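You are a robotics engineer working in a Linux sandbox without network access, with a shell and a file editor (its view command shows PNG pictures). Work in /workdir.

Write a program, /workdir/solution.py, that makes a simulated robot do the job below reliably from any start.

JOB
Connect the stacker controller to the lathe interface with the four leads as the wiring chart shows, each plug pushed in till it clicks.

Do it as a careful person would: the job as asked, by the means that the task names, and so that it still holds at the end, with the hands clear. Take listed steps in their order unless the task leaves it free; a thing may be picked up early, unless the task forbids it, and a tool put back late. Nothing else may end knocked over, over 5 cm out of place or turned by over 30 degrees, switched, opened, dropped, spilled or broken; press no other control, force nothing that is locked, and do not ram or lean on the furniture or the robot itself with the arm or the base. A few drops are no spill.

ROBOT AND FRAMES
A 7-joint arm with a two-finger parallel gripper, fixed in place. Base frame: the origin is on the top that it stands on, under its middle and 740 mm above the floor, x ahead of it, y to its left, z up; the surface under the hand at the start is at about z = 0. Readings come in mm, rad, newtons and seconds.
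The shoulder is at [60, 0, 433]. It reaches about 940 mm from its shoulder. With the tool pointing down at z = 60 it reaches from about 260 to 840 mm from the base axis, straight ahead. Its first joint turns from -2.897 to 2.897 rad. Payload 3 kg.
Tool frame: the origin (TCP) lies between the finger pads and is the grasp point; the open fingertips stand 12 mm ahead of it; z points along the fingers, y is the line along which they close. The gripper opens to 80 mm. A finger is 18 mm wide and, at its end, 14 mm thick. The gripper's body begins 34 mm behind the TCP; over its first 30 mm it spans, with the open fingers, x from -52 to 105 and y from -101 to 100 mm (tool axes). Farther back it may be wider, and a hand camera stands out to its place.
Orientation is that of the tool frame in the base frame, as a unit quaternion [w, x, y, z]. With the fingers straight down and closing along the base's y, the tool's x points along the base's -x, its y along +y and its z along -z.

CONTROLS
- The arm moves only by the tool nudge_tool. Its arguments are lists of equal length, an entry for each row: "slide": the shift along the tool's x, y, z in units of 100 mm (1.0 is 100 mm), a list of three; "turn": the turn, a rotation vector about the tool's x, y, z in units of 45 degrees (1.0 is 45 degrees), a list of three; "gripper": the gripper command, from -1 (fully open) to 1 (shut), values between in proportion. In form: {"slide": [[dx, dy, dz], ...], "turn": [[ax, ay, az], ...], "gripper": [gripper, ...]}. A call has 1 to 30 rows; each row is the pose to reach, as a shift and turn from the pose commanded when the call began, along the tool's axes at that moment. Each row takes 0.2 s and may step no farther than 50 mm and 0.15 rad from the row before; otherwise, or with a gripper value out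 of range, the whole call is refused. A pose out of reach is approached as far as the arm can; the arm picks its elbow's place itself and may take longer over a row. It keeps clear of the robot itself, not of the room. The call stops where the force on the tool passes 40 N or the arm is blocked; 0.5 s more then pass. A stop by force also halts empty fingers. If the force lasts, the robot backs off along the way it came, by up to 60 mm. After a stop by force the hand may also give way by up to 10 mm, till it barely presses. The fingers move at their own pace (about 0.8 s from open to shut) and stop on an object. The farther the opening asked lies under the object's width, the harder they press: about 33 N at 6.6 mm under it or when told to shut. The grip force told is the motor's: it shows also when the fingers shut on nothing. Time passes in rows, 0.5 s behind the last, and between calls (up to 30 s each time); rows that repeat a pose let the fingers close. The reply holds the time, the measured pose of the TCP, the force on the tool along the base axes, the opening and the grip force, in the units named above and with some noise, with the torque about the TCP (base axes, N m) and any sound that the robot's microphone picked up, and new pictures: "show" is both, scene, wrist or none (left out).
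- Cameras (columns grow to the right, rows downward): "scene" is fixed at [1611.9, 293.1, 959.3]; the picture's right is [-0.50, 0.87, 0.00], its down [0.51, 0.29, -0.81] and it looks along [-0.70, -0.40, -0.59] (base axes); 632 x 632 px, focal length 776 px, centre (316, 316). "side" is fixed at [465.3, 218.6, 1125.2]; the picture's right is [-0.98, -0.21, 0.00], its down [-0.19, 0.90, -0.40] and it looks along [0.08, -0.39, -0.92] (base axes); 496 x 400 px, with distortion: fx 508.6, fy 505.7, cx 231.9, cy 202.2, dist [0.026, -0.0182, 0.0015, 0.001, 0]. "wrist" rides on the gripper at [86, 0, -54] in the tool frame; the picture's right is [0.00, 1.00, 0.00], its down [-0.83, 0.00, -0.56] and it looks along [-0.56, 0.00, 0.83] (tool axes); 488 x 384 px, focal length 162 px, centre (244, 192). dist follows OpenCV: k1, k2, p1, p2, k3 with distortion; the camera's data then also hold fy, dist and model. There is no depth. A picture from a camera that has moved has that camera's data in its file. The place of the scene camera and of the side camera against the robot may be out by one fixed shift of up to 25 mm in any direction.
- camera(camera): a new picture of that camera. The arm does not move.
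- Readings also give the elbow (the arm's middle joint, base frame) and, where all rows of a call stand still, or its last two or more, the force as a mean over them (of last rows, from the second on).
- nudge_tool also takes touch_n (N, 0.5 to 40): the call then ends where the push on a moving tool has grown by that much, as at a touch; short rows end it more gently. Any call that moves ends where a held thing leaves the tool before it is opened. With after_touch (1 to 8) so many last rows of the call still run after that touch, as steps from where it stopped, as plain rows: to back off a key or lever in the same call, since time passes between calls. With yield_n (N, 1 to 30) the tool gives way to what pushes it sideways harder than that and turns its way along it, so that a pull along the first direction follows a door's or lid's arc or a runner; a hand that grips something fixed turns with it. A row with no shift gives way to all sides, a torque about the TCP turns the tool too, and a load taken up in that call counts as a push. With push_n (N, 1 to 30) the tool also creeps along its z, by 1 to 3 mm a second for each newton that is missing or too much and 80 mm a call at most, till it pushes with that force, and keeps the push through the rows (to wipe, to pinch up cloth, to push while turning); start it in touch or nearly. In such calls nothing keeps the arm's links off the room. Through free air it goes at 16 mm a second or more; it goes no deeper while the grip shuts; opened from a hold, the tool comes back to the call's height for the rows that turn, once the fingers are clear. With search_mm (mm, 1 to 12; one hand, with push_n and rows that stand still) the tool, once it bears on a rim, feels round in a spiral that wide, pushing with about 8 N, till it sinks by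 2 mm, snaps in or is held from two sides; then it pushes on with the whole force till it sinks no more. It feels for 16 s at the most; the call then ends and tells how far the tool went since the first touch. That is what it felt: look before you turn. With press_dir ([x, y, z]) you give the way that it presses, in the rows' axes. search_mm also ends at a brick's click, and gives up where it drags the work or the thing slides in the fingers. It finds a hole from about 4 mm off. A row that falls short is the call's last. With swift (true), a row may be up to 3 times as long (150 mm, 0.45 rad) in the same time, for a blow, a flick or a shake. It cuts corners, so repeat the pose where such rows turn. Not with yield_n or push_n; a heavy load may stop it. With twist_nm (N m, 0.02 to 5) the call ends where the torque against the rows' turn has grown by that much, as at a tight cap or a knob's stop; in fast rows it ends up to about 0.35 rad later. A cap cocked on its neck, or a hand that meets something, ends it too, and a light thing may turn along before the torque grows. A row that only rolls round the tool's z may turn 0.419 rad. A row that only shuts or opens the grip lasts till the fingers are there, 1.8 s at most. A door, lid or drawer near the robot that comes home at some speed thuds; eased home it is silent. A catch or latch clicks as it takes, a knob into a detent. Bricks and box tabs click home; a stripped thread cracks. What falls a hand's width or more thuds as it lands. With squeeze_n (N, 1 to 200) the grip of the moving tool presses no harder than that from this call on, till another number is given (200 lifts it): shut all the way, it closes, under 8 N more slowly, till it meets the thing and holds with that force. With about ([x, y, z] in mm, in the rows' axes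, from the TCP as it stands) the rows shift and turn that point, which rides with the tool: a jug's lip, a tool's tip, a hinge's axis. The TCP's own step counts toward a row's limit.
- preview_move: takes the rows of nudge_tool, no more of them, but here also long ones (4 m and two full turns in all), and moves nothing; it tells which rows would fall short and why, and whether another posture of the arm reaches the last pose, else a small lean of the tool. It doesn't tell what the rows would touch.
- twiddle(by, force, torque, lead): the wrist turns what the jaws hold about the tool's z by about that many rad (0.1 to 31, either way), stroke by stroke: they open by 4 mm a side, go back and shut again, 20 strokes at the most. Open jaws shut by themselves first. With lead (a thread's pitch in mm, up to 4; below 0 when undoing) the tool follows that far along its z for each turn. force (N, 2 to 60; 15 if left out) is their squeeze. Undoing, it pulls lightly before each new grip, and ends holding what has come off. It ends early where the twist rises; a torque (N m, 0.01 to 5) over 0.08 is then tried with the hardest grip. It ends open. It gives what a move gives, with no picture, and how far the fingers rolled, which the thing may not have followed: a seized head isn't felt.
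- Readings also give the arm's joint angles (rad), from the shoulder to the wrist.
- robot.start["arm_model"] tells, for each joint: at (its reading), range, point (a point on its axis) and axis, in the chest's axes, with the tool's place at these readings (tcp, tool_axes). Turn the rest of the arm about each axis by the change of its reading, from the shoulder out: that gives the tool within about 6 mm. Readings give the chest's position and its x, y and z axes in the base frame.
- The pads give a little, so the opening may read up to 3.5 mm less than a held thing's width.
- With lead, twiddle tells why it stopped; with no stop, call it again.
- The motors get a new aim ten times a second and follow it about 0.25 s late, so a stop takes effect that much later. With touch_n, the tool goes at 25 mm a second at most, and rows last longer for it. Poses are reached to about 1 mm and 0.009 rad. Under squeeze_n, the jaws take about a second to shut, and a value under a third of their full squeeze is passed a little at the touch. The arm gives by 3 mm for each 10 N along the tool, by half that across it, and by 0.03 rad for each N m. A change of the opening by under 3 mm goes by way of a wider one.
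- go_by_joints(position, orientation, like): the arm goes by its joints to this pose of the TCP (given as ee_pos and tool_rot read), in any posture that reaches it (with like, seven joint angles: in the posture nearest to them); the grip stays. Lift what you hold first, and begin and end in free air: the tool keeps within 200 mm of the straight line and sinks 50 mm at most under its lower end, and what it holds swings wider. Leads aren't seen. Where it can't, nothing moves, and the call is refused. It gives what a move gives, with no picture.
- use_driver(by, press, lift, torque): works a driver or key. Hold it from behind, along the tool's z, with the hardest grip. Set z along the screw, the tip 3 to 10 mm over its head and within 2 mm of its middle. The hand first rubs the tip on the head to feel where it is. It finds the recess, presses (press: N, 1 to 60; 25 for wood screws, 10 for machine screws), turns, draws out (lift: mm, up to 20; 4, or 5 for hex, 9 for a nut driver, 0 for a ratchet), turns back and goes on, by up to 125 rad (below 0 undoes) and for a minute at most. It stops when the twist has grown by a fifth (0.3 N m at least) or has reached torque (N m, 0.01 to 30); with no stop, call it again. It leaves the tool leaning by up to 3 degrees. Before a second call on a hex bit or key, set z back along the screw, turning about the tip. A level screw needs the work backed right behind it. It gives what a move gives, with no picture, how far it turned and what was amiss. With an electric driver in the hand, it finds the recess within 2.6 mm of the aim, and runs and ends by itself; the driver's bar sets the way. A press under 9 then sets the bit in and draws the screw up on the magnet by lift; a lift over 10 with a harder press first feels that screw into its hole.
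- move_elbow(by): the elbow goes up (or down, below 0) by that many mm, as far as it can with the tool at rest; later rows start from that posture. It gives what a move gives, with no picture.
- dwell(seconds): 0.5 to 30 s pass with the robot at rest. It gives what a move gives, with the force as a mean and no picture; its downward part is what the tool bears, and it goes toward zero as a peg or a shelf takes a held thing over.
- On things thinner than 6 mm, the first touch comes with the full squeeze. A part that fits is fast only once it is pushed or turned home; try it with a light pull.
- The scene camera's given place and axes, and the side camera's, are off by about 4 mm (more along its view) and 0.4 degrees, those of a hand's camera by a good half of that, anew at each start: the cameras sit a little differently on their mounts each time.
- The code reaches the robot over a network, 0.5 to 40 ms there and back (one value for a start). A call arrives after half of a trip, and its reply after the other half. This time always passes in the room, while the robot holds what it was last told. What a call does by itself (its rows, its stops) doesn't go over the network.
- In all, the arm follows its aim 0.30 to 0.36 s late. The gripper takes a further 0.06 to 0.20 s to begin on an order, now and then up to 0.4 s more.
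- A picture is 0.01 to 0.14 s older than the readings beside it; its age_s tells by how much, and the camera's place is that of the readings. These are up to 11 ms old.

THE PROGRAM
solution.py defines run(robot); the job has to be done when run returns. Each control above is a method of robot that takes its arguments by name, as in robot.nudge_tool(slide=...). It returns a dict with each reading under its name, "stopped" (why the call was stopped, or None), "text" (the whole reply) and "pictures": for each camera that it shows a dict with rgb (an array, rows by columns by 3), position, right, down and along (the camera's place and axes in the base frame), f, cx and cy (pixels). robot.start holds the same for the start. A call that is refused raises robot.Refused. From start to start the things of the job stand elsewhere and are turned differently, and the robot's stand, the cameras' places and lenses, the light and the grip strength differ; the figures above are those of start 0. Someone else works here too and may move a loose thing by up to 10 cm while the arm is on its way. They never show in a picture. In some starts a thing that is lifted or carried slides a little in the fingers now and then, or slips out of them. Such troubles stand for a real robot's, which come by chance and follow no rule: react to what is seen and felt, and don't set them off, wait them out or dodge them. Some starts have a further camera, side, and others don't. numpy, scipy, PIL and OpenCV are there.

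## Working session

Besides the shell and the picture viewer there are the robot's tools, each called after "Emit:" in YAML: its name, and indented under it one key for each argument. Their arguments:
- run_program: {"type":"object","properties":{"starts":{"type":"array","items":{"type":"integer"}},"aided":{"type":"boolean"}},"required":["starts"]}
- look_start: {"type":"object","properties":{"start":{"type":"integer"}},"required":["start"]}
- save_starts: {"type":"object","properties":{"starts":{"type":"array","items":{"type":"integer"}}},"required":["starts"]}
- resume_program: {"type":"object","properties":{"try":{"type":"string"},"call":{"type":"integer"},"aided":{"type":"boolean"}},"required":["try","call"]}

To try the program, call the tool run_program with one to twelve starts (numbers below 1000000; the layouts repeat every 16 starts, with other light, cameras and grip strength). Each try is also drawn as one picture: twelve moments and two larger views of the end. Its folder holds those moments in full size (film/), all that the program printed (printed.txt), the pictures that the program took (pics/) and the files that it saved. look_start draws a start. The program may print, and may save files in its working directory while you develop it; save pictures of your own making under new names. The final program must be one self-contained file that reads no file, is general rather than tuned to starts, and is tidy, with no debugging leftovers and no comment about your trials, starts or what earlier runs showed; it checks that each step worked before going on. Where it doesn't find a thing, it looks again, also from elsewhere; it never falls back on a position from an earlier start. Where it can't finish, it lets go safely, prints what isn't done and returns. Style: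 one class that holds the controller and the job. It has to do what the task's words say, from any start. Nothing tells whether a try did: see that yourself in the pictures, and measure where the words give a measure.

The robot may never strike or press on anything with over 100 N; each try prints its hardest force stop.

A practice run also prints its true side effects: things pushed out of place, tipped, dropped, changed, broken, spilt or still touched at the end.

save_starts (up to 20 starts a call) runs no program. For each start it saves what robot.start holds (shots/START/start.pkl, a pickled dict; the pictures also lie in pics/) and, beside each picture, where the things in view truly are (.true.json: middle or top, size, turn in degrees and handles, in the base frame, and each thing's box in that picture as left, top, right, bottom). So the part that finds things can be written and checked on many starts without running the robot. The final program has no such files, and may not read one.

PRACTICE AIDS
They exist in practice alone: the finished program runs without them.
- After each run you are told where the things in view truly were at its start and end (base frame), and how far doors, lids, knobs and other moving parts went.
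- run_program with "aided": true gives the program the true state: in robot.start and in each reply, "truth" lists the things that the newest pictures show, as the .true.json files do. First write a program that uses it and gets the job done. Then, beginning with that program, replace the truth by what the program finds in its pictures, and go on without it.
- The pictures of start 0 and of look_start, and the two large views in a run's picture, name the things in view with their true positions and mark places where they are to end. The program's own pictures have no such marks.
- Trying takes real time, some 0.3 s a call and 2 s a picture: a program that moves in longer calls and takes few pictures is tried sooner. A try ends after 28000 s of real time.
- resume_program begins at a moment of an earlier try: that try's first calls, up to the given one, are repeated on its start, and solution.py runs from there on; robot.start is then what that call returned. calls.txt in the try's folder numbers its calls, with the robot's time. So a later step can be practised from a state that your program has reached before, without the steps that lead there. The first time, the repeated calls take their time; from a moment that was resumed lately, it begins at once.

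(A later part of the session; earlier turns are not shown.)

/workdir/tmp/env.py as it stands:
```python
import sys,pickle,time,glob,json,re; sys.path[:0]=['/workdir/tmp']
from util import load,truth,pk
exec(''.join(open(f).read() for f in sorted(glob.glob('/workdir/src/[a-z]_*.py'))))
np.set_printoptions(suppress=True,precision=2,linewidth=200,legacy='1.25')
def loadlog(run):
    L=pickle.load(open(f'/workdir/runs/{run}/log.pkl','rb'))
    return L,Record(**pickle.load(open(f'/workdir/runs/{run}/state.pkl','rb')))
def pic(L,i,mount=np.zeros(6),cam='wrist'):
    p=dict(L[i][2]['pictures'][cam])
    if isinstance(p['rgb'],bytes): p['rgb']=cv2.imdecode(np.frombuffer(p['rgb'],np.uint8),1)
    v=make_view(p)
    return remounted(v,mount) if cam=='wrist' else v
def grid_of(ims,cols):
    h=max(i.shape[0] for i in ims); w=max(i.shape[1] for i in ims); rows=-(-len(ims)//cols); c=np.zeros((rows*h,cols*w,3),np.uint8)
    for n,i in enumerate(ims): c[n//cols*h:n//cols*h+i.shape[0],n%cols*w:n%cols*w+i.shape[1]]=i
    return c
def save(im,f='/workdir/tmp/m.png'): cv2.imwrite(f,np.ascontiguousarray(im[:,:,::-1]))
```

Emit:
run_program:
  starts: [7,8,10,15,5,0,1,9]

```text
start 7: the program ran to its end; ended at 1073 s after 408 calls; force stops 0; side effects: none; picture: runs/021_start7/film.png
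truly, at the start (base frame, mm): yellow lead middle [444.0, -225.0, 3.0]; yellow plug middle [729.0, -221.0, 7.0], turned -88.0 degrees; yellow plug middle [160.0, -228.0, 7.0], turned -88.0 degrees; blue lead middle [525.0, 11.0, 3.0]; blue plug middle [805.0, -37.0, 7.0], turned -99.0 degrees; blue plug middle [244.0, 59.0, 7.0], turned -99.0 degrees; red lead middle [508.0, -106.0, 3.0]; red plug middle [792.0, -120.0, 7.0], turned -92.0 degrees; red plug middle [224.0, -91.0, 7.0], turned -92.0 degrees; green lead middle [336.0, -144.0, 3.0]; green plug middle [621.0, -133.0, 7.0], turned -86.0 degrees; green plug middle [52.0, -156.0, 7.0], turned -87.0 degrees
truly, at the end (base frame, mm): yellow lead middle [449.0, -107.0, 21.0]; yellow plug middle [610.0, -235.0, 50.0], turned -102.0 degrees; yellow plug middle [290.0, -234.0, 50.0], turned -68.0 degrees; blue lead middle [378.0, -119.0, 25.0]; blue plug middle [560.0, -235.0, 50.0], turned -95.0 degrees; blue plug middle [190.0, -235.0, 50.0], turned 2.0 degrees; red lead middle [440.0, -91.0, 22.0]; red plug middle [510.0, -235.0, 50.0], turned -54.0 degrees; red plug middle [340.0, -235.0, 50.0], turned 123.0 degrees; green lead middle [346.0, -111.0, 36.0]; green plug middle [240.0, -235.0, 50.0], turned 0.0 degrees; green plug middle [460.0, -235.0, 50.0], turned 180.0 degrees
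Trying again: the blue plug has slid too far in the fingers.
Trying again: the fingers landed on something.
Trying again: the fingers did not get hold of the green lead.
True 8
real 936 calls 408

start 8: the program ran to its end; ended at 978 s after 348 calls; force stops 0; side effects: none; picture: runs/021_start8/film.png
truly, at the start (base frame, mm): yellow lead middle [472.0, -287.0, 3.0]; yellow plug middle [756.0, -301.0, 7.0], turned -93.0 degrees; yellow plug middle [189.0, -290.0, 7.0], turned -89.0 degrees; blue lead middle [472.0, -58.0, 3.0]; blue plug middle [752.0, -113.0, 7.0], turned -100.0 degrees; blue plug middle [193.0, -4.0, 7.0], turned -100.0 degrees; red lead middle [327.0, -278.0, 5.0]; red plug middle [552.0, -131.0, 7.0], turned -42.0 degrees; red plug middle [52.0, -314.0, 7.0], turned -88.0 degrees; green lead middle [318.0, -225.0, 3.0]; green plug middle [602.0, -241.0, 7.0], turned -92.0 degrees; green plug middle [34.0, -211.0, 7.0], turned -92.0 degrees
truly, at the end (base frame, mm): yellow lead middle [417.0, -241.0, 23.0]; yellow plug middle [610.0, -334.0, 50.0], turned 52.0 degrees; yellow plug middle [290.0, -335.0, 50.0], turned 0.0 degrees; blue lead middle [376.0, -220.0, 21.0]; blue plug middle [560.0, -335.0, 50.0], turned -74.0 degrees; blue plug middle [190.0, -335.0, 50.0], turned 112.0 degrees; red lead middle [398.0, -275.0, 23.0]; red plug middle [510.0, -335.0, 50.0], turned 68.0 degrees; red plug middle [340.0, -334.0, 49.0], turned -180.0 degrees; green lead middle [347.0, -204.0, 22.0]; green plug middle [460.0, -335.0, 50.0], turned -5.0 degrees; green plug middle [240.0, -335.0, 50.0], turned 151.0 degrees; wiring chart middle [898.0, -493.0, 133.0], turned 175.0 degrees
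Trying again: the fingers landed on something.
Trying again: the fingers landed on something.
Trying again: the fingers landed on something.
Trying again: the fingers landed on something.
Trying again: the fingers landed on something.
True 8
real 871 calls 348

start 10: the program ran to its end; ended at 550 s after 214 calls; force stops 0; side effects: none; picture: runs/021_start10/film.png
truly, at the start (base frame, mm): yellow lead middle [362.0, -455.0, 3.0]; yellow plug middle [554.0, -665.0, 7.0], turned -137.0 degrees; yellow plug middle [170.0, -244.0, 7.0], turned -136.0 degrees; blue lead middle [473.0, -378.0, 5.0]; blue plug middle [644.0, -597.0, 7.0], turned 58.0 degrees; blue plug middle [313.0, -149.0, 7.0], turned -130.0 degrees; red lead middle [255.0, -435.0, 3.0]; red plug middle [450.0, -642.0, 7.0], turned -136.0 degrees; red plug middle [61.0, -227.0, 7.0], turned -136.0 degrees; green lead middle [425.0, -331.0, 3.0]; green plug middle [655.0, -499.0, 7.0], turned -122.0 degrees; green plug middle [197.0, -161.0, 7.0], turned -125.0 degrees
truly, at the end (base frame, mm): yellow lead middle [348.0, -428.0, 22.0]; yellow plug middle [372.0, -633.0, 50.0], turned -48.0 degrees; yellow plug middle [145.0, -406.0, 50.0], turned 112.0 degrees; blue lead middle [287.0, -384.0, 30.0]; blue plug middle [336.0, -597.0, 50.0], turned -45.0 degrees; blue plug middle [75.0, -336.0, 50.0], turned -45.0 degrees; red lead middle [351.0, -408.0, 23.0]; red plug middle [301.0, -562.0, 50.0], turned -63.0 degrees; red plug middle [181.0, -442.0, 50.0], turned 135.0 degrees; green lead middle [289.0, -352.0, 26.0]; green plug middle [266.0, -526.0, 50.0], turned 68.0 degrees; green plug middle [110.0, -371.0, 50.0], turned -141.0 degrees; wiring chart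 middle [450.0, -947.0, 133.0], turned 139.0 degrees
True 8
real 503 calls 214

start 15: the program ran to its end; ended at 800 s after 282 calls; force stops 1, the hardest at 40 N; side effects: none; picture: runs/021_start15/film.png
truly, at the start (base frame, mm): yellow lead middle [470.0, 103.0, 3.0]; yellow plug middle [682.0, 294.0, 7.0], turned -48.0 degrees; yellow plug middle [257.0, -86.0, 7.0], turned -47.0 degrees; blue lead middle [505.0, 281.0, 6.0]; blue plug middle [729.0, 452.0, 7.0], turned 121.0 degrees; blue plug middle [261.0, 145.0, 7.0], turned -78.0 degrees; red lead middle [575.0, 216.0, 3.0]; red plug middle [788.0, 405.0, 7.0], turned -47.0 degrees; red plug middle [362.0, 27.0, 7.0], turned -45.0 degrees; green lead middle [397.0, 238.0, 3.0]; green plug middle [599.0, 437.0, 7.0], turned -49.0 degrees; green plug middle [186.0, 50.0, 7.0], turned -58.0 degrees
truly, at the end (base frame, mm): yellow lead middle [463.0, 241.0, 19.0]; yellow plug middle [668.0, 266.0, 50.0], turned 0.0 degrees; yellow plug middle [441.0, 39.0, 49.0], turned 89.0 degrees; blue lead middle [421.0, 181.0, 26.0]; blue plug middle [632.0, 230.0, 50.0], turned 45.0 degrees; blue plug middle [371.0, -31.0, 49.0], turned 45.0 degrees; red lead middle [428.0, 229.0, 19.0]; red plug middle [597.0, 195.0, 50.0], turned -16.0 degrees; red plug middle [477.0, 75.0, 50.0], turned 136.0 degrees; green lead middle [389.0, 185.0, 23.0]; green plug middle [562.0, 160.0, 49.0], turned -50.0 degrees; green plug middle [406.0, 5.0, 49.0], turned 140.0 degrees
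Trying again: the lead slipped out of the fingers.
True 8
real 759 calls 282

start 5: the program ran to its end; ended at 682 s after 266 calls; force stops 0; side effects: none; picture: runs/021_start5/film.png
truly, at the start (base frame, mm): yellow lead middle [350.0, -206.0, 3.0]; yellow plug middle [634.0, -190.0, 7.0], turned -86.0 degrees; yellow plug middle [66.0, -221.0, 7.0], turned -85.0 degrees; blue lead middle [572.0, -9.0, 3.0]; blue plug middle [855.0, 20.0, 7.0], turned -83.0 degrees; blue plug middle [289.0, -39.0, 7.0], turned -83.0 degrees; red lead middle [552.0, -238.0, 3.0]; red plug middle [836.0, -234.0, 7.0], turned -88.0 degrees; red plug middle [267.0, -242.0, 7.0], turned -88.0 degrees; green lead middle [554.0, -109.0, 3.0]; green plug middle [837.0, -82.0, 7.0], turned -83.0 degrees; green plug middle [270.0, -137.0, 7.0], turned -83.0 degrees
truly, at the end (base frame, mm): yellow lead middle [501.0, -156.0, 25.0]; yellow plug middle [660.0, -285.0, 50.0], turned -171.0 degrees; yellow plug middle [340.0, -285.0, 50.0], turned 175.0 degrees; blue lead middle [427.0, -168.0, 29.0]; blue plug middle [610.0, -285.0, 50.0], turned -85.0 degrees; blue plug middle [240.0, -285.0, 50.0], turned 21.0 degrees; red lead middle [476.0, -140.0, 20.0]; red plug middle [560.0, -285.0, 50.0], turned -141.0 degrees; red plug middle [390.0, -285.0, 50.0], turned 110.0 degrees; green lead middle [399.0, -146.0, 21.0]; green plug middle [510.0, -285.0, 50.0], turned -11.0 degrees; green plug middle [290.0, -285.0, 50.0], turned 142.0 degrees
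True 8
real 660 calls 266

start 0: the program ran to its end; ended at 552 s after 205 calls; force stops 0; side effects: none; picture: runs/021_start0/film.png
truly, at the start (base frame, mm): yellow lead middle [552.0, -181.0, 3.0]; yellow plug middle [830.0, -125.0, 7.0], turned -86.0 degrees; yellow plug middle [271.0, -225.0, 7.0], turned -80.0 degrees; blue lead middle [540.0, -150.0, 5.0]; blue plug middle [818.0, -208.0, 7.0], turned -95.0 degrees; blue plug middle [260.0, -97.0, 7.0], turned -96.0 degrees; red lead middle [399.0, -288.0, 3.0]; red plug middle [682.0, -309.0, 7.0], turned -93.0 degrees; red plug middle [115.0, -266.0, 7.0], turned -93.0 degrees; green lead middle [432.0, -138.0, 3.0]; green plug middle [712.0, -127.0, 7.0], turned -95.0 degrees; green plug middle [151.0, -136.0, 7.0], turned -101.0 degrees
truly, at the end (base frame, mm): yellow lead middle [483.0, -212.0, 22.0]; yellow plug middle [660.0, -335.0, 50.0], turned 169.0 degrees; yellow plug middle [340.0, -335.0, 50.0], turned 159.0 degrees; blue lead middle [437.0, -222.0, 24.0]; blue plug middle [610.0, -335.0, 50.0], turned -173.0 degrees; blue plug middle [240.0, -335.0, 50.0], turned 180.0 degrees; red lead middle [478.0, -189.0, 22.0]; red plug middle [560.0, -335.0, 50.0], turned 113.0 degrees; red plug middle [390.0, -334.0, 49.0], turned 111.0 degrees; green lead middle [403.0, -195.0, 25.0]; green plug middle [510.0, -335.0, 50.0], turned -137.0 degrees; green plug middle [290.0, -335.0, 50.0], turned 163.0 degrees; wiring chart middle [921.0, -515.0, 133.0], turned 174.0 degrees
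True 8
real 517 calls 205

start 1: the program ran to its end; ended at 844 s after 274 calls; force stops 0; side effects: none; picture: runs/021_start1/film.png
truly, at the start (base frame, mm): yellow lead middle [337.0, 304.0, 3.0]; yellow plug middle [364.0, 586.0, 7.0], turned -4.0 degrees; yellow plug middle [311.0, 23.0, 7.0], turned 0.0 degrees; blue lead middle [197.0, 308.0, 4.0]; blue plug middle [164.0, 556.0, 7.0], turned 153.0 degrees; blue plug middle [266.0, 53.0, 7.0], turned -10.0 degrees; red lead middle [300.0, 409.0, 4.0]; red plug middle [268.0, 690.0, 7.0], turned 8.0 degrees; red plug middle [339.0, 128.0, 7.0], turned -2.0 degrees; green lead middle [202.0, 327.0, 3.0]; green plug middle [202.0, 611.0, 7.0], turned 0.0 degrees; green plug middle [192.0, 44.0, 7.0], turned -1.0 degrees
truly, at the end (base frame, mm): yellow lead middle [257.0, 447.0, 19.0]; yellow plug middle [385.0, 610.0, 50.0], turned -83.0 degrees; yellow plug middle [385.0, 290.0, 50.0], turned -171.0 degrees; blue lead middle [270.0, 377.0, 25.0]; blue plug middle [385.0, 560.0, 50.0], turned 90.0 degrees; red lead middle [239.0, 430.0, 22.0]; red plug middle [385.0, 510.0, 50.0], turned 79.0 degrees; red plug middle [385.0, 340.0, 50.0], turned -56.0 degrees; green lead middle [245.0, 353.0, 24.0]; green plug middle [385.0, 460.0, 50.0], turned 37.0 degrees; green plug middle [385.0, 240.0, 50.0], turned -45.0 degrees; wiring chart middle [541.0, 886.0, 133.0], turned -99.0 degrees
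Trying again: the fingers landed on something.
True 8
real 823 calls 274

start 9: the program ran to its end; ended at 1229 s after 471 calls; force stops 0; side effects: none; picture: runs/021_start9/film.png
truly, at the start (base frame, mm): yellow lead middle [470.0, -247.0, 4.0]; yellow plug middle [749.0, -295.0, 7.0], turned -91.0 degrees; yellow plug middle [191.0, -207.0, 7.0], turned -88.0 degrees; blue lead middle [492.0, -106.0, 3.0]; blue plug middle [776.0, -95.0, 7.0], turned -87.0 degrees; blue plug middle [207.0, -116.0, 7.0], turned -87.0 degrees; red lead middle [500.0, -201.0, 4.0]; red plug middle [782.0, -183.0, 7.0], turned -81.0 degrees; red plug middle [233.0, -152.0, 7.0], turned 179.0 degrees; green lead middle [371.0, -249.0, 5.0]; green plug middle [643.0, -176.0, 8.0], turned -155.0 degrees; green plug middle [89.0, -260.0, 7.0], turned -94.0 degrees
truly, at the end (base frame, mm): yellow lead middle [467.0, -209.0, 23.0]; yellow plug middle [610.0, -335.0, 50.0], turned -179.0 degrees; yellow plug middle [290.0, -335.0, 50.0], turned 46.0 degrees; blue lead middle [377.0, -217.0, 30.0]; blue plug middle [560.0, -335.0, 50.0], turned -47.0 degrees; blue plug middle [190.0, -335.0, 50.0], turned 154.0 degrees; red lead middle [564.0, -175.0, 19.0]; red plug middle [510.0, -335.0, 50.0], turned -108.0 degrees; red plug middle [394.0, -166.0, 8.0], turned 123.0 degrees; green lead middle [372.0, -182.0, 13.0]; green plug middle [630.0, -125.0, 7.0], turned -80.0 degrees; green plug middle [240.0, -335.0, 50.0], turned 131.0 degrees
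Trying again: the fingers landed on something.
Trying again: the fingers landed on something.
Trying again: the fingers landed on something.
Trying again: the fingers landed on something.
Trying again: the fingers did not get hold of the red lead.
Trying again: the fingers landed on something.
Trying again: the fingers did not get hold of the red lead.
Trying again: the fingers landed on something.
Trying again: the fingers landed on something.
Trying again: the fingers landed on something.
Trying again: the fingers landed on something.
Trying again: the fingers landed on something.
Trying again: the fingers landed on something.
Trying again: the fingers landed on something.
Trying again: the red lead is not where it was seen.
Trying again: the fingers landed on something.
Trying again: the fingers landed on something.
False 6
real 1177 calls 471
```

```bash
cd /workdir && python3 tmp/maps.py 021_start9:0:16 && grep -E "^@|^! plan" runs/021_start9/log.txt | cut -c1-150
```

```text
@ PLAN 1 green shift cost 106 [  93.6 -261.    13.   172.5    0.     0. ] top 78
@ PLAN 3 yellow lathe cost 119 [ 195.6 -206.8   15.7  180.    25.     0. ] top 119
@ PLAN 5 yellow shift cost 110 [ 737.6 -296.1   13.   345.     0.     0. ] top 78
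@ PLAN 7 yellow stacker cost 7 [ 753.8 -257.8   15.7  322.5   25.     0. ] top 119
@ PLAN 9 green lathe cost 188 [  51.6 -263.1   15.7  165.    25.     0. ] top 110
@ PLAN 11 green stacker cost 214 [ 589.5 -156.5   15.7  360.    25.     0. ] top 119
! plan the fingers landed on something
@ PLAN 13 blue stacker cost 251 [769.5 -96.4  15.7 360.   25.    0. ] top 260
@ PLAN 15 blue lathe cost 9 [339.3 -92.1  15.7 217.5  25.    0. ] top 110
@ PLAN 17 red stacker cost 269 [ 775.5 -184.5   15.7  367.5   25.     0. ] top 260
@ PLAN 19 red shift cost 186 [ 655.6 -121.1   13.   313.9    0.     0. ] top 78
! plan the fingers landed on something
@ PLAN 21 green stacker cost 214 [ 619.5 -132.5   15.7  360.    25.     0. ] top 119
! plan the fingers landed on something
@ PLAN 23 red shift cost 241 [ 665.6 -157.8   13.   259.9    0.     0. ] top 78
! plan the fingers landed on something
@ PLAN 25 red shift cost 281 [ 654.  -194.9   15.7  233.9   25.     0. ] top 81
@ PLAN 27 red shift cost 240 [ 617.6 -217.7   15.7  197.5   25.     0. ] top 81
! plan the fingers did not get hold of the red lead
@ PLAN 29 green stacker cost 285 [ 623.5 -128.6   15.7  367.5   25.     0. ] top 119
! plan the fingers landed on something
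@ PLAN 31 red shift cost 313 [ 650.4 -199.8   15.7  223.5   25.     0. ] top 81
! plan the fingers did not get hold of the red lead
@ PLAN 33 green stacker cost 354 [ 625.5 -128.5   15.7  360.    25.     0. ] top 119
! plan the fingers landed on something
@ PLAN 35 red shift cost 362 [ 614.5 -217.    16.   197.5   35.     0. ] top 81
! plan the fingers landed on something
@ PLAN 37 red lathe cost 212 [ 399.5 -164.5   15.7  187.5   25.     0. ] top 119
! plan the fingers landed on something
@ PLAN 39 green stacker cost 425 [ 621.5 -126.6   15.7  367.5   25.     0. ] top 119
! plan the fingers landed on something
@ PLAN 41 red shift cost 392 [ 662.4 -162.2   13.   255.5    0.     0. ] top 78
! plan the fingers landed on something
@ PLAN 43 green stacker cost 425 [ 623.5 -126.6   15.7  367.5   25.     0. ] top 119
! plan the fingers landed on something
@ PLAN 45 green stacker cost 425 [ 623.5 -126.6   15.7  367.5   25.     0. ] top 119
! plan the fingers landed on something
@ PLAN 47 red shift cost 382 [ 564.  -242.3   16.   229.5   35.     0. ] top 81
! plan the red lead is not where it was seen
@ PLAN 49 green stacker cost 425 [ 623.5 -126.6   15.7  367.5   25.     0. ] top 119
! plan the fingers landed on something
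@ PLAN 51 green stacker cost 424 [ 625.5 -126.5   15.7  360.    25.     0. ] top 119
! plan the fingers landed on something
```

View /workdir/tmp/m.png

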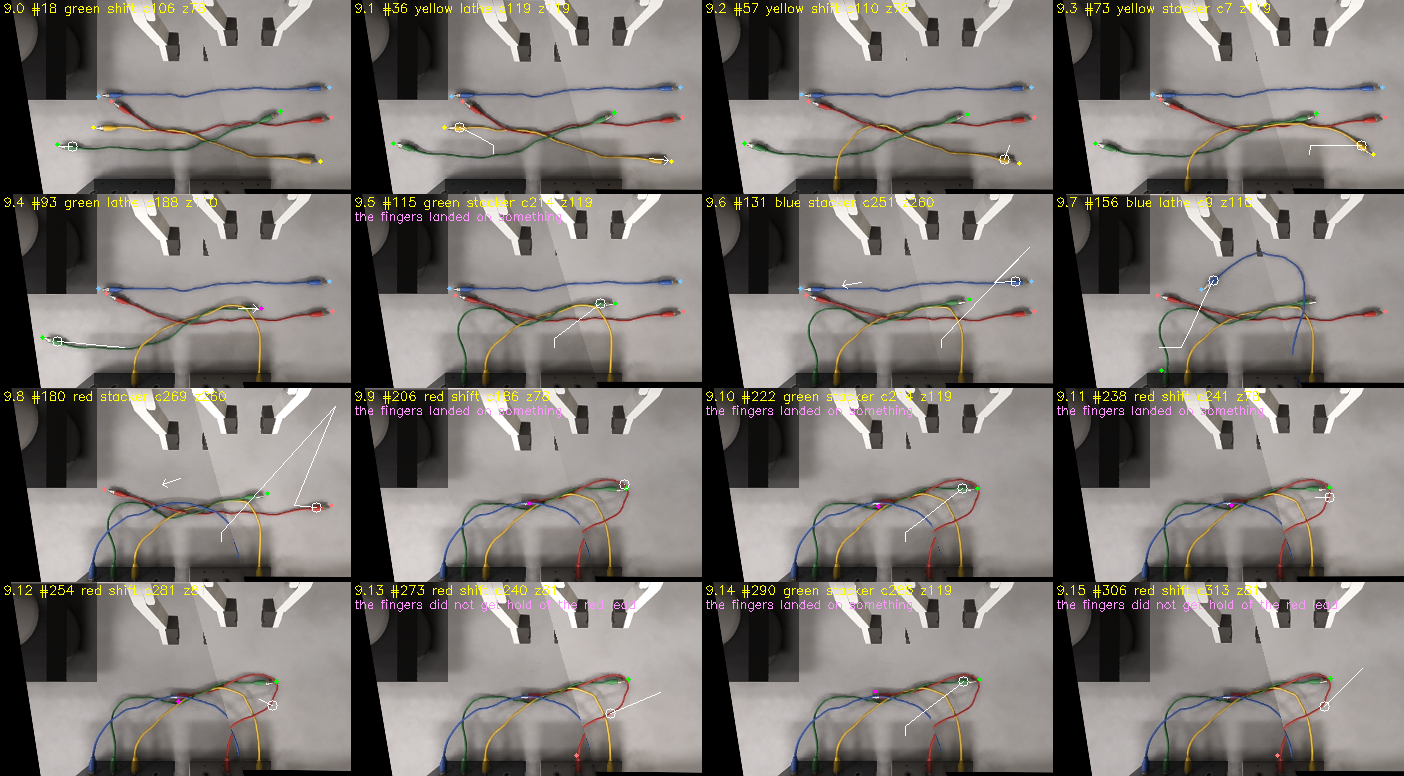

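```bash
cd /workdir && for s in 7 8 1 15; do echo == $s; grep -E "^@|^! plan" runs/021_start$s/log.txt | cut -c1-110; done; grep -B3 "landed on something" runs/021_start{7,8,1,9}/log.txt | grep touch_n | sed 's/j \[.*\]//' | cut -c1-130; grep -n "passed its limit" runs/021_start15/log.txt | cut -c1-220
```

```text
== 7
@ PLAN 1 yellow shift cost 108 [ 721.9 -221.    13.   359.9    0.     0. ] top 78
@ PLAN 3 yellow stacker cost 146 [ 776.  -169.1   15.7  359.9   25.     0. ] top 360
@ PLAN 5 yellow shift cost 106 [535.4 -27.6  13.  242.4   0.    0. ] top 78
@ PLAN 7 yellow lathe cost 10 [525.6 -41.8  15.7 247.4  25.    0. ] top 110
@ PLAN 9 green shift cost 185 [ 513.6 -127.8   13.   353.9    0.     0. ] top 78
@ PLAN 11 blue stacker cost 236 [800.2 -37.   15.7 352.4  25.    0. ] top 119
@ PLAN 13 blue lathe cost 27 [218.3  59.8  16.  187.4  35.    0. ] top 110
! plan the blue plug has slid too far in the fingers
@ PLAN 15 blue shift cost 245 [299.7 -61.4  15.7 191.4  25.    0. ] top 81
@ PLAN 17 blue lathe cost 13 [261.9 -39.6  15.7 224.9  25.    0. ] top 110
@ PLAN 19 red stacker cost 262 [ 788.1 -121.    15.7  352.4   25.     0. ] top 440
@ PLAN 21 red lathe cost 13 [556.4 117.3  15.7 187.4  25.    0. ] top 119
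@ PLAN 23 green shift cost 284 [ 404.1 -100.9   13.   359.9    0.     0. ] top 78
@ PLAN 25 green shift cost 393 [646.8 -85.4  16.  177.9  35.    0. ] top 81
! plan the fingers landed on something
@ PLAN 27 green shift cost 268 [ 430.7 -122.6   13.   190.9    0.     0. ] top 78
@ PLAN 29 green shift cost 435 [479.3 296.4  13.  247.4   0.    0. ] top 78
! plan the fingers did not get hold of the green lead
@ PLAN 31 green lathe cost 240 [551.1 154.1  15.7 292.4  25.    0. ] top 110
@ PLAN 33 green stacker cost 14 [365.9 212.6  15.7 112.4  25.    0. ] top 119
== 8
@ PLAN 1 red stacker cost 93 [ 547.3 -136.1   15.7   52.5   25.     0. ] top 260
@ PLAN 3 red shift cost 134 [ 112.8 -341.2   16.    -0.    35.     0. ] top 81
@ PLAN 5 red lathe cost 16 [  28.8 -341.    15.7  187.5   25.     0. ] top 119
@ PLAN 7 yellow sweep cost 137 [ 690.3 -306.8   13.    89.9    0.     0. ] top 13
@ PLAN 9 yellow shift cost 115 [ 721.  -175.9   13.   210.     0.     0. ] top 78
@ PLAN 11 yellow stacker cost 142 [ 573.9 -174.4   15.7   90.    25.     0. ] top 440
@ PLAN 13 yellow shift cost 116 [ 614.4 -186.7   16.   201.    35.     0. ] top 81
@ PLAN 15 yellow lathe cost 13 [ 640.1 -248.4   15.7  255.    25.     0. ] top 119
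! plan the fingers landed on something
@ PLAN 17 yellow lathe cost 83 [ 640.1 -248.4   15.7  255.    25.     0. ] top 119
@ PLAN 19 green shift cost 227 [ 214.5 -214.    13.   168.     0.     0. ] top 78
@ PLAN 21 green shift cost 223 [ 179.8 -195.5   16.   183.5   35.     0. ] top 81
@ PLAN 23 blue stacker cost 241 [ 746.9 -111.3   15.7  352.5   25.     0. ] top 180
@ PLAN 25 blue lathe cost 11 [324.8 -28.9  15.7 202.5  25.    0. ] top 110
@ PLAN 27 green shift cost 534 [ 457.1 -211.1   15.7  353.    25.     0. ] top 81
! plan the fingers landed on something
@ PLAN 29 green shift cost 585 [ 418.  -203.5   15.7  171.    25.     0. ] top 81
! plan the fingers landed on something
@ PLAN 31 green shift cost 628 [ 377.9 -202.8   16.   181.    35.     0. ] top 81
! plan the fingers landed on something
@ PLAN 33 green shift cost 682 [ 457.6 -208.4   13.   355.     0.     0. ] top 78
! plan the fingers landed on something
@ PLAN 35 green shift cost 717 [ 210.9 -217.3   15.7  188.    25.     0. ] top 81
@ PLAN 37 green lathe cost 178 [258.8 -67.8  15.7 150.   25.    0. ] top 110
@ PLAN 39 green stacker cost 23 [ 682.8 -243.4   15.7  360.    25.     0. ] top 119
== 1
@ PLAN 1 yellow lathe cost 170 [310.9  27.1  15.7 270.   25.    0. ] top 440
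@ PLAN 3 yellow shift cost 115 [178.2 492.9  13.  205.5   0.    0. ] top 78
@ PLAN 5 yellow shift cost 207 [165.  477.9  13.  225.    0.    0. ] top 78
@ PLAN 7 yellow stacker cost 211 [262.3 537.9  15.7 375.   25.    0. ] top 119
! plan the fingers landed on something
@ PLAN 9 blue lathe cost 219 [267.   57.1  15.7 262.5  25.    0. ] top 110
@ PLAN 11 blue stacker cost 7 [158.9 575.3  15.7 427.5  25.    0. ] top 119
@ PLAN 13 yellow shift cost 187 [134.3 449.3  13.  415.    0.    0. ] top 78
@ PLAN 15 yellow shift cost 175 [ 93.1 461.2  13.  404.5   0.    0. ] top 78
@ PLAN 17 yellow stacker cost 9 [118.5 543.5  15.7 405.   25.    0. ] top 119
@ PLAN 19 red stacker cost 225 [247.1 675.2  15.7 435.   25.    0. ] top 440
@ PLAN 21 red lathe cost 9 [120.3 464.7  15.7 330.   25.    0. ] top 119
@ PLAN 23 green stacker cost 288 [199.1 611.2  15.7 442.5  25.    0. ] top 360
@ PLAN 25 green lathe cost 9 [126.4 370.9  15.7 315.   25.    0. ] top 119
== 15
@ PLAN 1 yellow lathe cost 137 [261.8 -80.2  15.7 225.   25.    0. ] top 440
@ PLAN 3 yellow shift cost 104 [425.  339.7  13.  347.5   0.    0. ] top 78
@ PLAN 5 yellow stacker cost 9 [410.1 382.8  15.7 367.5  25.    0. ] top 119
@ PLAN 7 red stacker cost 172 [783.6 399.3  16.  390.   35.    0. ] top 440
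! plan the lead slipped out of the fingers
@ PLAN 9 red shift cost 240 [785.1 400.6  16.  397.5  35.    0. ] top 81
@ PLAN 11 red stacker cost 149 [746.9 402.   15.7 397.5  25.    0. ] top 440
@ PLAN 13 red shift cost 104 [373.8 301.3  13.  299.5   0.    0. ] top 78
@ PLAN 15 red lathe cost 9 [340.3 310.4  15.7 277.5  25.    0. ] top 119
@ PLAN 17 blue stacker cost 256 [727.  450.3  15.7 382.5  25.    0. ] top 260
@ PLAN 19 blue shift cost 99 [315.9 314.4  13.  282.5   0.    0. ] top 78
@ PLAN 21 blue lathe cost 9 [297.8 222.7  15.7 277.5  25.    0. ] top 110
@ PLAN 23 green stacker cost 267 [597.  436.   15.7 397.5  25.    0. ] top 440
@ PLAN 25 green lathe cost 10 [256.8 277.8  15.7 277.5  25.    0. ] top 110
runs/021_start7/log.txt-   #327 nudge 7 {'touch_n': 3} t 886.2 [646.1, -101.1, 19.5] F [-0.1, 0.3, 2.0] w 13.5   stopped in row 7:
runs/021_start8/log.txt-   #149 nudge 7 {'touch_n': 3} t 462.0 [639.8, -246.8, 25.7] F [0.6, -1.1, 1.8] w 21.8   stopped in row 5:
runs/021_start8/log.txt-   #255 nudge 7 {'touch_n': 3} t 751.3 [457.6, -206.9, 19.4] F [-1.9, -0.6, 1.2] w 14.0   stopped in row 7
runs/021_start8/log.txt-   #267 nudge 7 {'touch_n': 3} t 778.1 [418.5, -205.2, 19.4] F [0.2, -0.4, 1.5] w 14.0   stopped in row 7:
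runs/021_start8/log.txt-   #277 nudge 7 {'touch_n': 3} t 802.8 [378.0, -204.5, 19.6] F [-1.2, 0.7, 2.4] w 13.9   stopped in row 7:
runs/021_start8/log.txt-   #287 nudge 7 {'touch_n': 3} t 827.5 [458.0, -206.9, 17.0] F [0.0, -0.9, 1.1] w 14.0   stopped in row 7:
runs/021_start1/log.txt-   #82 nudge 7 {'touch_n': 3} t 254.9 [260.5, 535.0, 19.2] F [-0.3, -0.4, 0.5] w 22.2   stopped in row 7: 
runs/021_start9/log.txt-   #127 nudge 7 {'touch_n': 3} t 287.3 [589.6, -155.7, 19.5] F [0.1, 0.3, 2.2] w 22.0   stopped in row 7: 
runs/021_start9/log.txt-   #218 nudge 7 {'touch_n': 3} t 561.0 [654.3, -122.6, 26.3] F [0.6, -0.5, 1.1] w 14.0   stopped in row 4:
runs/021_start9/log.txt-   #234 nudge 7 {'touch_n': 3} t 604.8 [617.9, -130.3, 19.5] F [-0.2, -0.2, 0.8] w 22.1   stopped in row 7
runs/021_start9/log.txt-   #250 nudge 7 {'touch_n': 3} t 647.9 [650.0, -154.4, 17.0] F [-0.6, -0.7, 1.7] w 13.9   stopped in row 7
runs/021_start9/log.txt-   #302 nudge 7 {'touch_n': 3} t 782.8 [621.5, -128.7, 19.4] F [0.1, 0.1, 1.5] w 22.1   stopped in row 7: 
runs/021_start9/log.txt-   #333 nudge 7 {'touch_n': 3} t 862.3 [621.4, -127.9, 19.6] F [0.8, 0.3, 1.3] w 22.1   stopped in row 7: 
runs/021_start9/log.txt-   #347 nudge 7 {'touch_n': 3} t 900.7 [610.9, -203.9, 20.0] F [-0.3, -0.7, 1.9] w 14.0   stopped in row 7
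runs/021_start9/log.txt-   #363 nudge 7 {'touch_n': 3} t 942.0 [400.0, -167.0, 20.6] F [0.5, 0.3, 1.1] w 22.1   stopped in row 7: 
runs/021_start9/log.txt-   #379 nudge 7 {'touch_n': 3} t 985.5 [621.6, -127.3, 19.3] F [0.0, -0.2, 2.4] w 21.9   stopped in row 7:
runs/021_start9/log.txt-   #394 nudge 7 {'touch_n': 3} t 1023.9 [647.0, -157.9, 16.9] F [0.4, 0.6, 1.7] w 13.6   stopped in row 7:
runs/021_start9/log.txt-   #411 nudge 7 {'touch_n': 3} t 1065.3 [621.9, -126.6, 19.4] F [0.4, -0.1, 1.1] w 22.7   stopped in row 7
runs/021_start9/log.txt-   #426 nudge 7 {'touch_n': 3} t 1107.7 [622.1, -126.5, 19.3] F [0.1, -0.4, 2.0] w 21.8   stopped in row 7
runs/021_start9/log.txt-   #454 nudge 7 {'touch_n': 3} t 1184.8 [622.0, -127.0, 19.2] F [0.3, -0.1, 2.3] w 21.7   stopped in row 7
runs/021_start9/log.txt-   #469 nudge 7 {'touch_n': 3} t 1226.0 [621.6, -126.1, 19.2] F [0.9, -0.2, 1.1] w 21.6   stopped in row 7
41:   #28 nudge 7 {'touch_n': 3} t 59.3 [264.1, -80.5, 17.1] F [-0.4, -0.5, 0.0] w 22.0 j [-0.1  0.7 -0.2  2.7 -1.5  0.2  0.5]  stopped in row 7: the force on the tool passed its limit at 40 N (the 
```

```bash
cd /workdir && python3 tmp/maps.py 021_start8:0:20
```

```text
(no output)
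```

View /workdir/tmp/m.png

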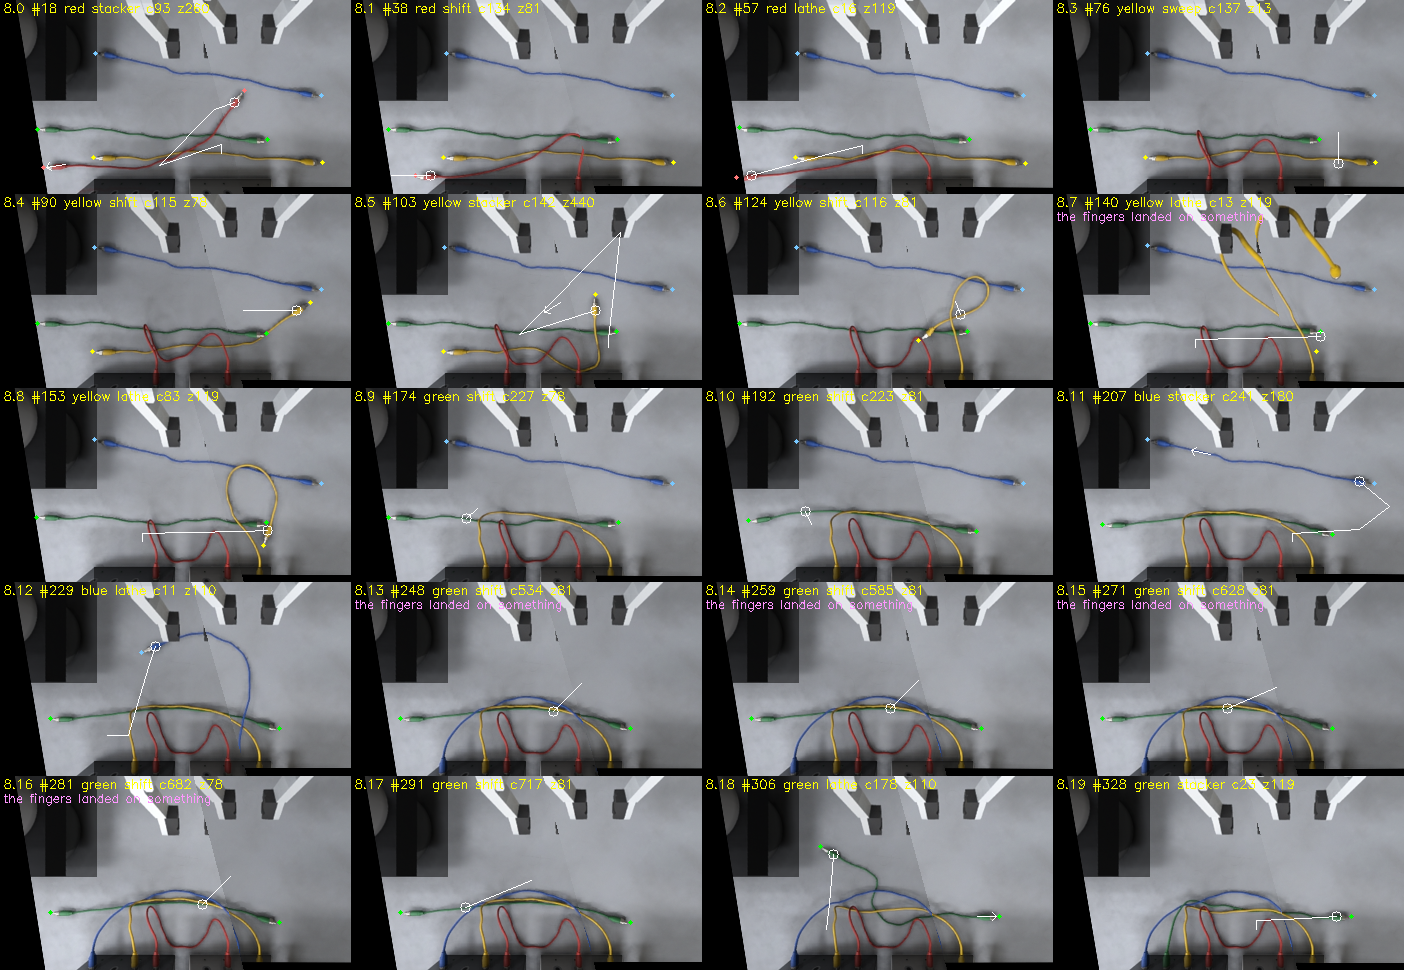

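```bash
cd /workdir && sed -n '/PLAN 13 /,/PLAN 17 /p' runs/021_start8/log.txt | sed 's/j \[.*\]//' | cut -c1-150; cat > tmp/t1.py <<'E'
exec(open('/workdir/tmp/env.py').read())
L,S=loadlog('021_start15'); print(L[28][2]['text'][:900]); print(L[27][2]['ee_pos'])
L,S=loadlog('021_start8')
idx=[i for i in range(123,156) if L[i][0]=='camera']; print(idx)
save(grid_of([pic(L,i).rgb for i in idx[1:7]],3))
E
python3 tmp/t1.py
```

```text
@ PLAN 13 yellow shift cost 116 [ 614.4 -186.7   16.   201.    35.     0. ] top 81
> take
   #130 camera pic 130
   #131 nudge 4  t 417.3 [614.2, -185.4, 33.2] F [0.0, 0.0, 0.6] w 13.9   
   #132 nudge 2  t 418.4 [614.2, -186.9, 32.4] F [-0.1, -0.3, -0.2] w 13.9   
   #133 nudge 7 {'touch_n': 3} t 420.5 [614.7, -187.2, 15.9] F [0.2, -0.6, 0.3] w 13.9   
   #134 nudge 3  t 422.0 [615.0, -187.2, 15.9] F [-0.9, 0.3, 0.8] w 3.9   
   #135 nudge 10 {'touch_n': 5.0} t 429.1 [598.8, -149.5, 31.9] F [0.3, 1.2, 0.6] w 3.9   
   #136 nudge 4 {'touch_n': 3} t 430.6 [599.1, -149.5, 16.3] F [0.4, 0.6, -0.3] w 3.9   
   #137 nudge 3  t 432.1 [599.1, -149.5, 16.2] F [-0.2, 0.0, -0.3] w 12.8   
   #138 nudge 5  t 433.9 [598.9, -149.6, 55.8] F [-0.2, -0.2, -0.6] w 12.8   
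> see_leads
   #139 nudge 19  t 438.4 [580.0, -39.3, 214.8] F [0.5, -0.6, -0.6] w 21.8   
   #140 camera pic 140
   #141 nudge 8  t 440.7 [421.1, -84.5, 214.6] F [-0.5, -0.3, -0.7] w 21.9   
   #142 camera pic 142
   #143 nudge 8  t 444.6 [578.0, -166.5, 159.6] F [-0.9, 0.2, 0.2] w 21.8   
   #144 camera pic 144
= see_leads [{colour=yellow seated=[{colour=yellow side=stacker hole=[ 609.6 -349.4   50. ] facing=1.57 roll=0.00 seated=True pressed_again=False}] en
   #145 nudge 8  t 457.7 [640.4, -247.2, 56.2] F [-0.4, -0.4, 0.4] w 21.8   
@ PLAN 15 yellow lathe cost 13 [ 640.1 -248.4   15.7  255.    25.     0. ] top 119
> take
   #146 camera pic 146
= fit_plug {rear=[ 646.1 -229.1    7. ] axis=<-108.9,0.0>} (0.1s)
   #147 nudge 4  t 459.4 [639.4, -247.2, 33.5] F [0.7, -0.1, -0.8] w 21.8   
   #148 nudge 2  t 460.5 [640.5, -247.1, 32.6] F [-0.1, 0.0, 0.0] w 21.8   
   #149 nudge 7 {'touch_n': 3} t 462.0 [639.8, -246.8, 25.7] F [0.6, -1.1, 1.8] w 21.8   stopped in row 5: the force on the tool changed by as much as
! take the fingers landed on something
! plan the fingers landed on something
> recover
   #150 nudge 3  t 463.5 [640.0, -246.7, 26.1] F [0.8, -0.3, 1.2] w 30.8   
   #151 nudge 4  t 465.0 [639.1, -246.6, 64.9] F [-0.1, 0.7, 0.1] w 31.0   
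> see_leads
   #152 nudge 11  t 467.9 [579.6, -39.9, 214.7] F [-0.5, 0.5, 0.4] w 21.8   
   #153 camera pic 153
   #154 nudge 8  t 470.2 [421.4, -84.1, 216.8] F [0.1, -0.9, -0.2] w 21.8   
   #155 camera pic 155
   #156 nudge 8  t 474.0 [574.0, -166.3, 159.0] F [-0.6, -0.3, -0.1] w 21.8   
   #157 camera pic 157
= see_leads [{colour=yellow seated=[{colour=yellow side=stacker hole=[ 609.6 -349.4   50. ] facing=1.57 roll=0.00 seated=True pressed_again=False}] en
   #158 nudge 8  t 493.1 [639.8, -248.3, 55.8] F [-0.3, -0.1, -0.6] w 21.8   
@ PLAN 17 yellow lathe cost 83 [ 640.1 -248.4   15.7  255.    25.     0. ] top 119
t: 59.3
ee_pos: [264.1, -80.5, 17.1]
tool_rot: [-0.201, -0.35, 0.912, -0.078]
ft_force: [-0.4, -0.5, 0.0]
torque: [0.01, -0.03, -0.02]
opening: 22.0
grip_force: 0.1
joint angles: [-0.136, 0.682, -0.201, 2.677, -1.503, 0.248, 0.487]
elbow: [317.2, -53.1, 625.5]
joints allow a turn about the tool's z of: [3.84, -4.014]
chest position: [0.0, 0.0, 433.1]
chest axes: [[1.0, 0.0, 0.0], [0.0, 1.0, 0.0], [0.0, 0.0, 1.0]]
stops so far: 1, the hardest at 40 N
stopped in row 7: the force on the tool passed its limit at 40 N (the readings are from after the stop); the commanded pose is now the measured one
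[263.9, -80.5, 32.6]
[124, 126, 128, 130, 140, 142, 144, 146, 153, 155]
```

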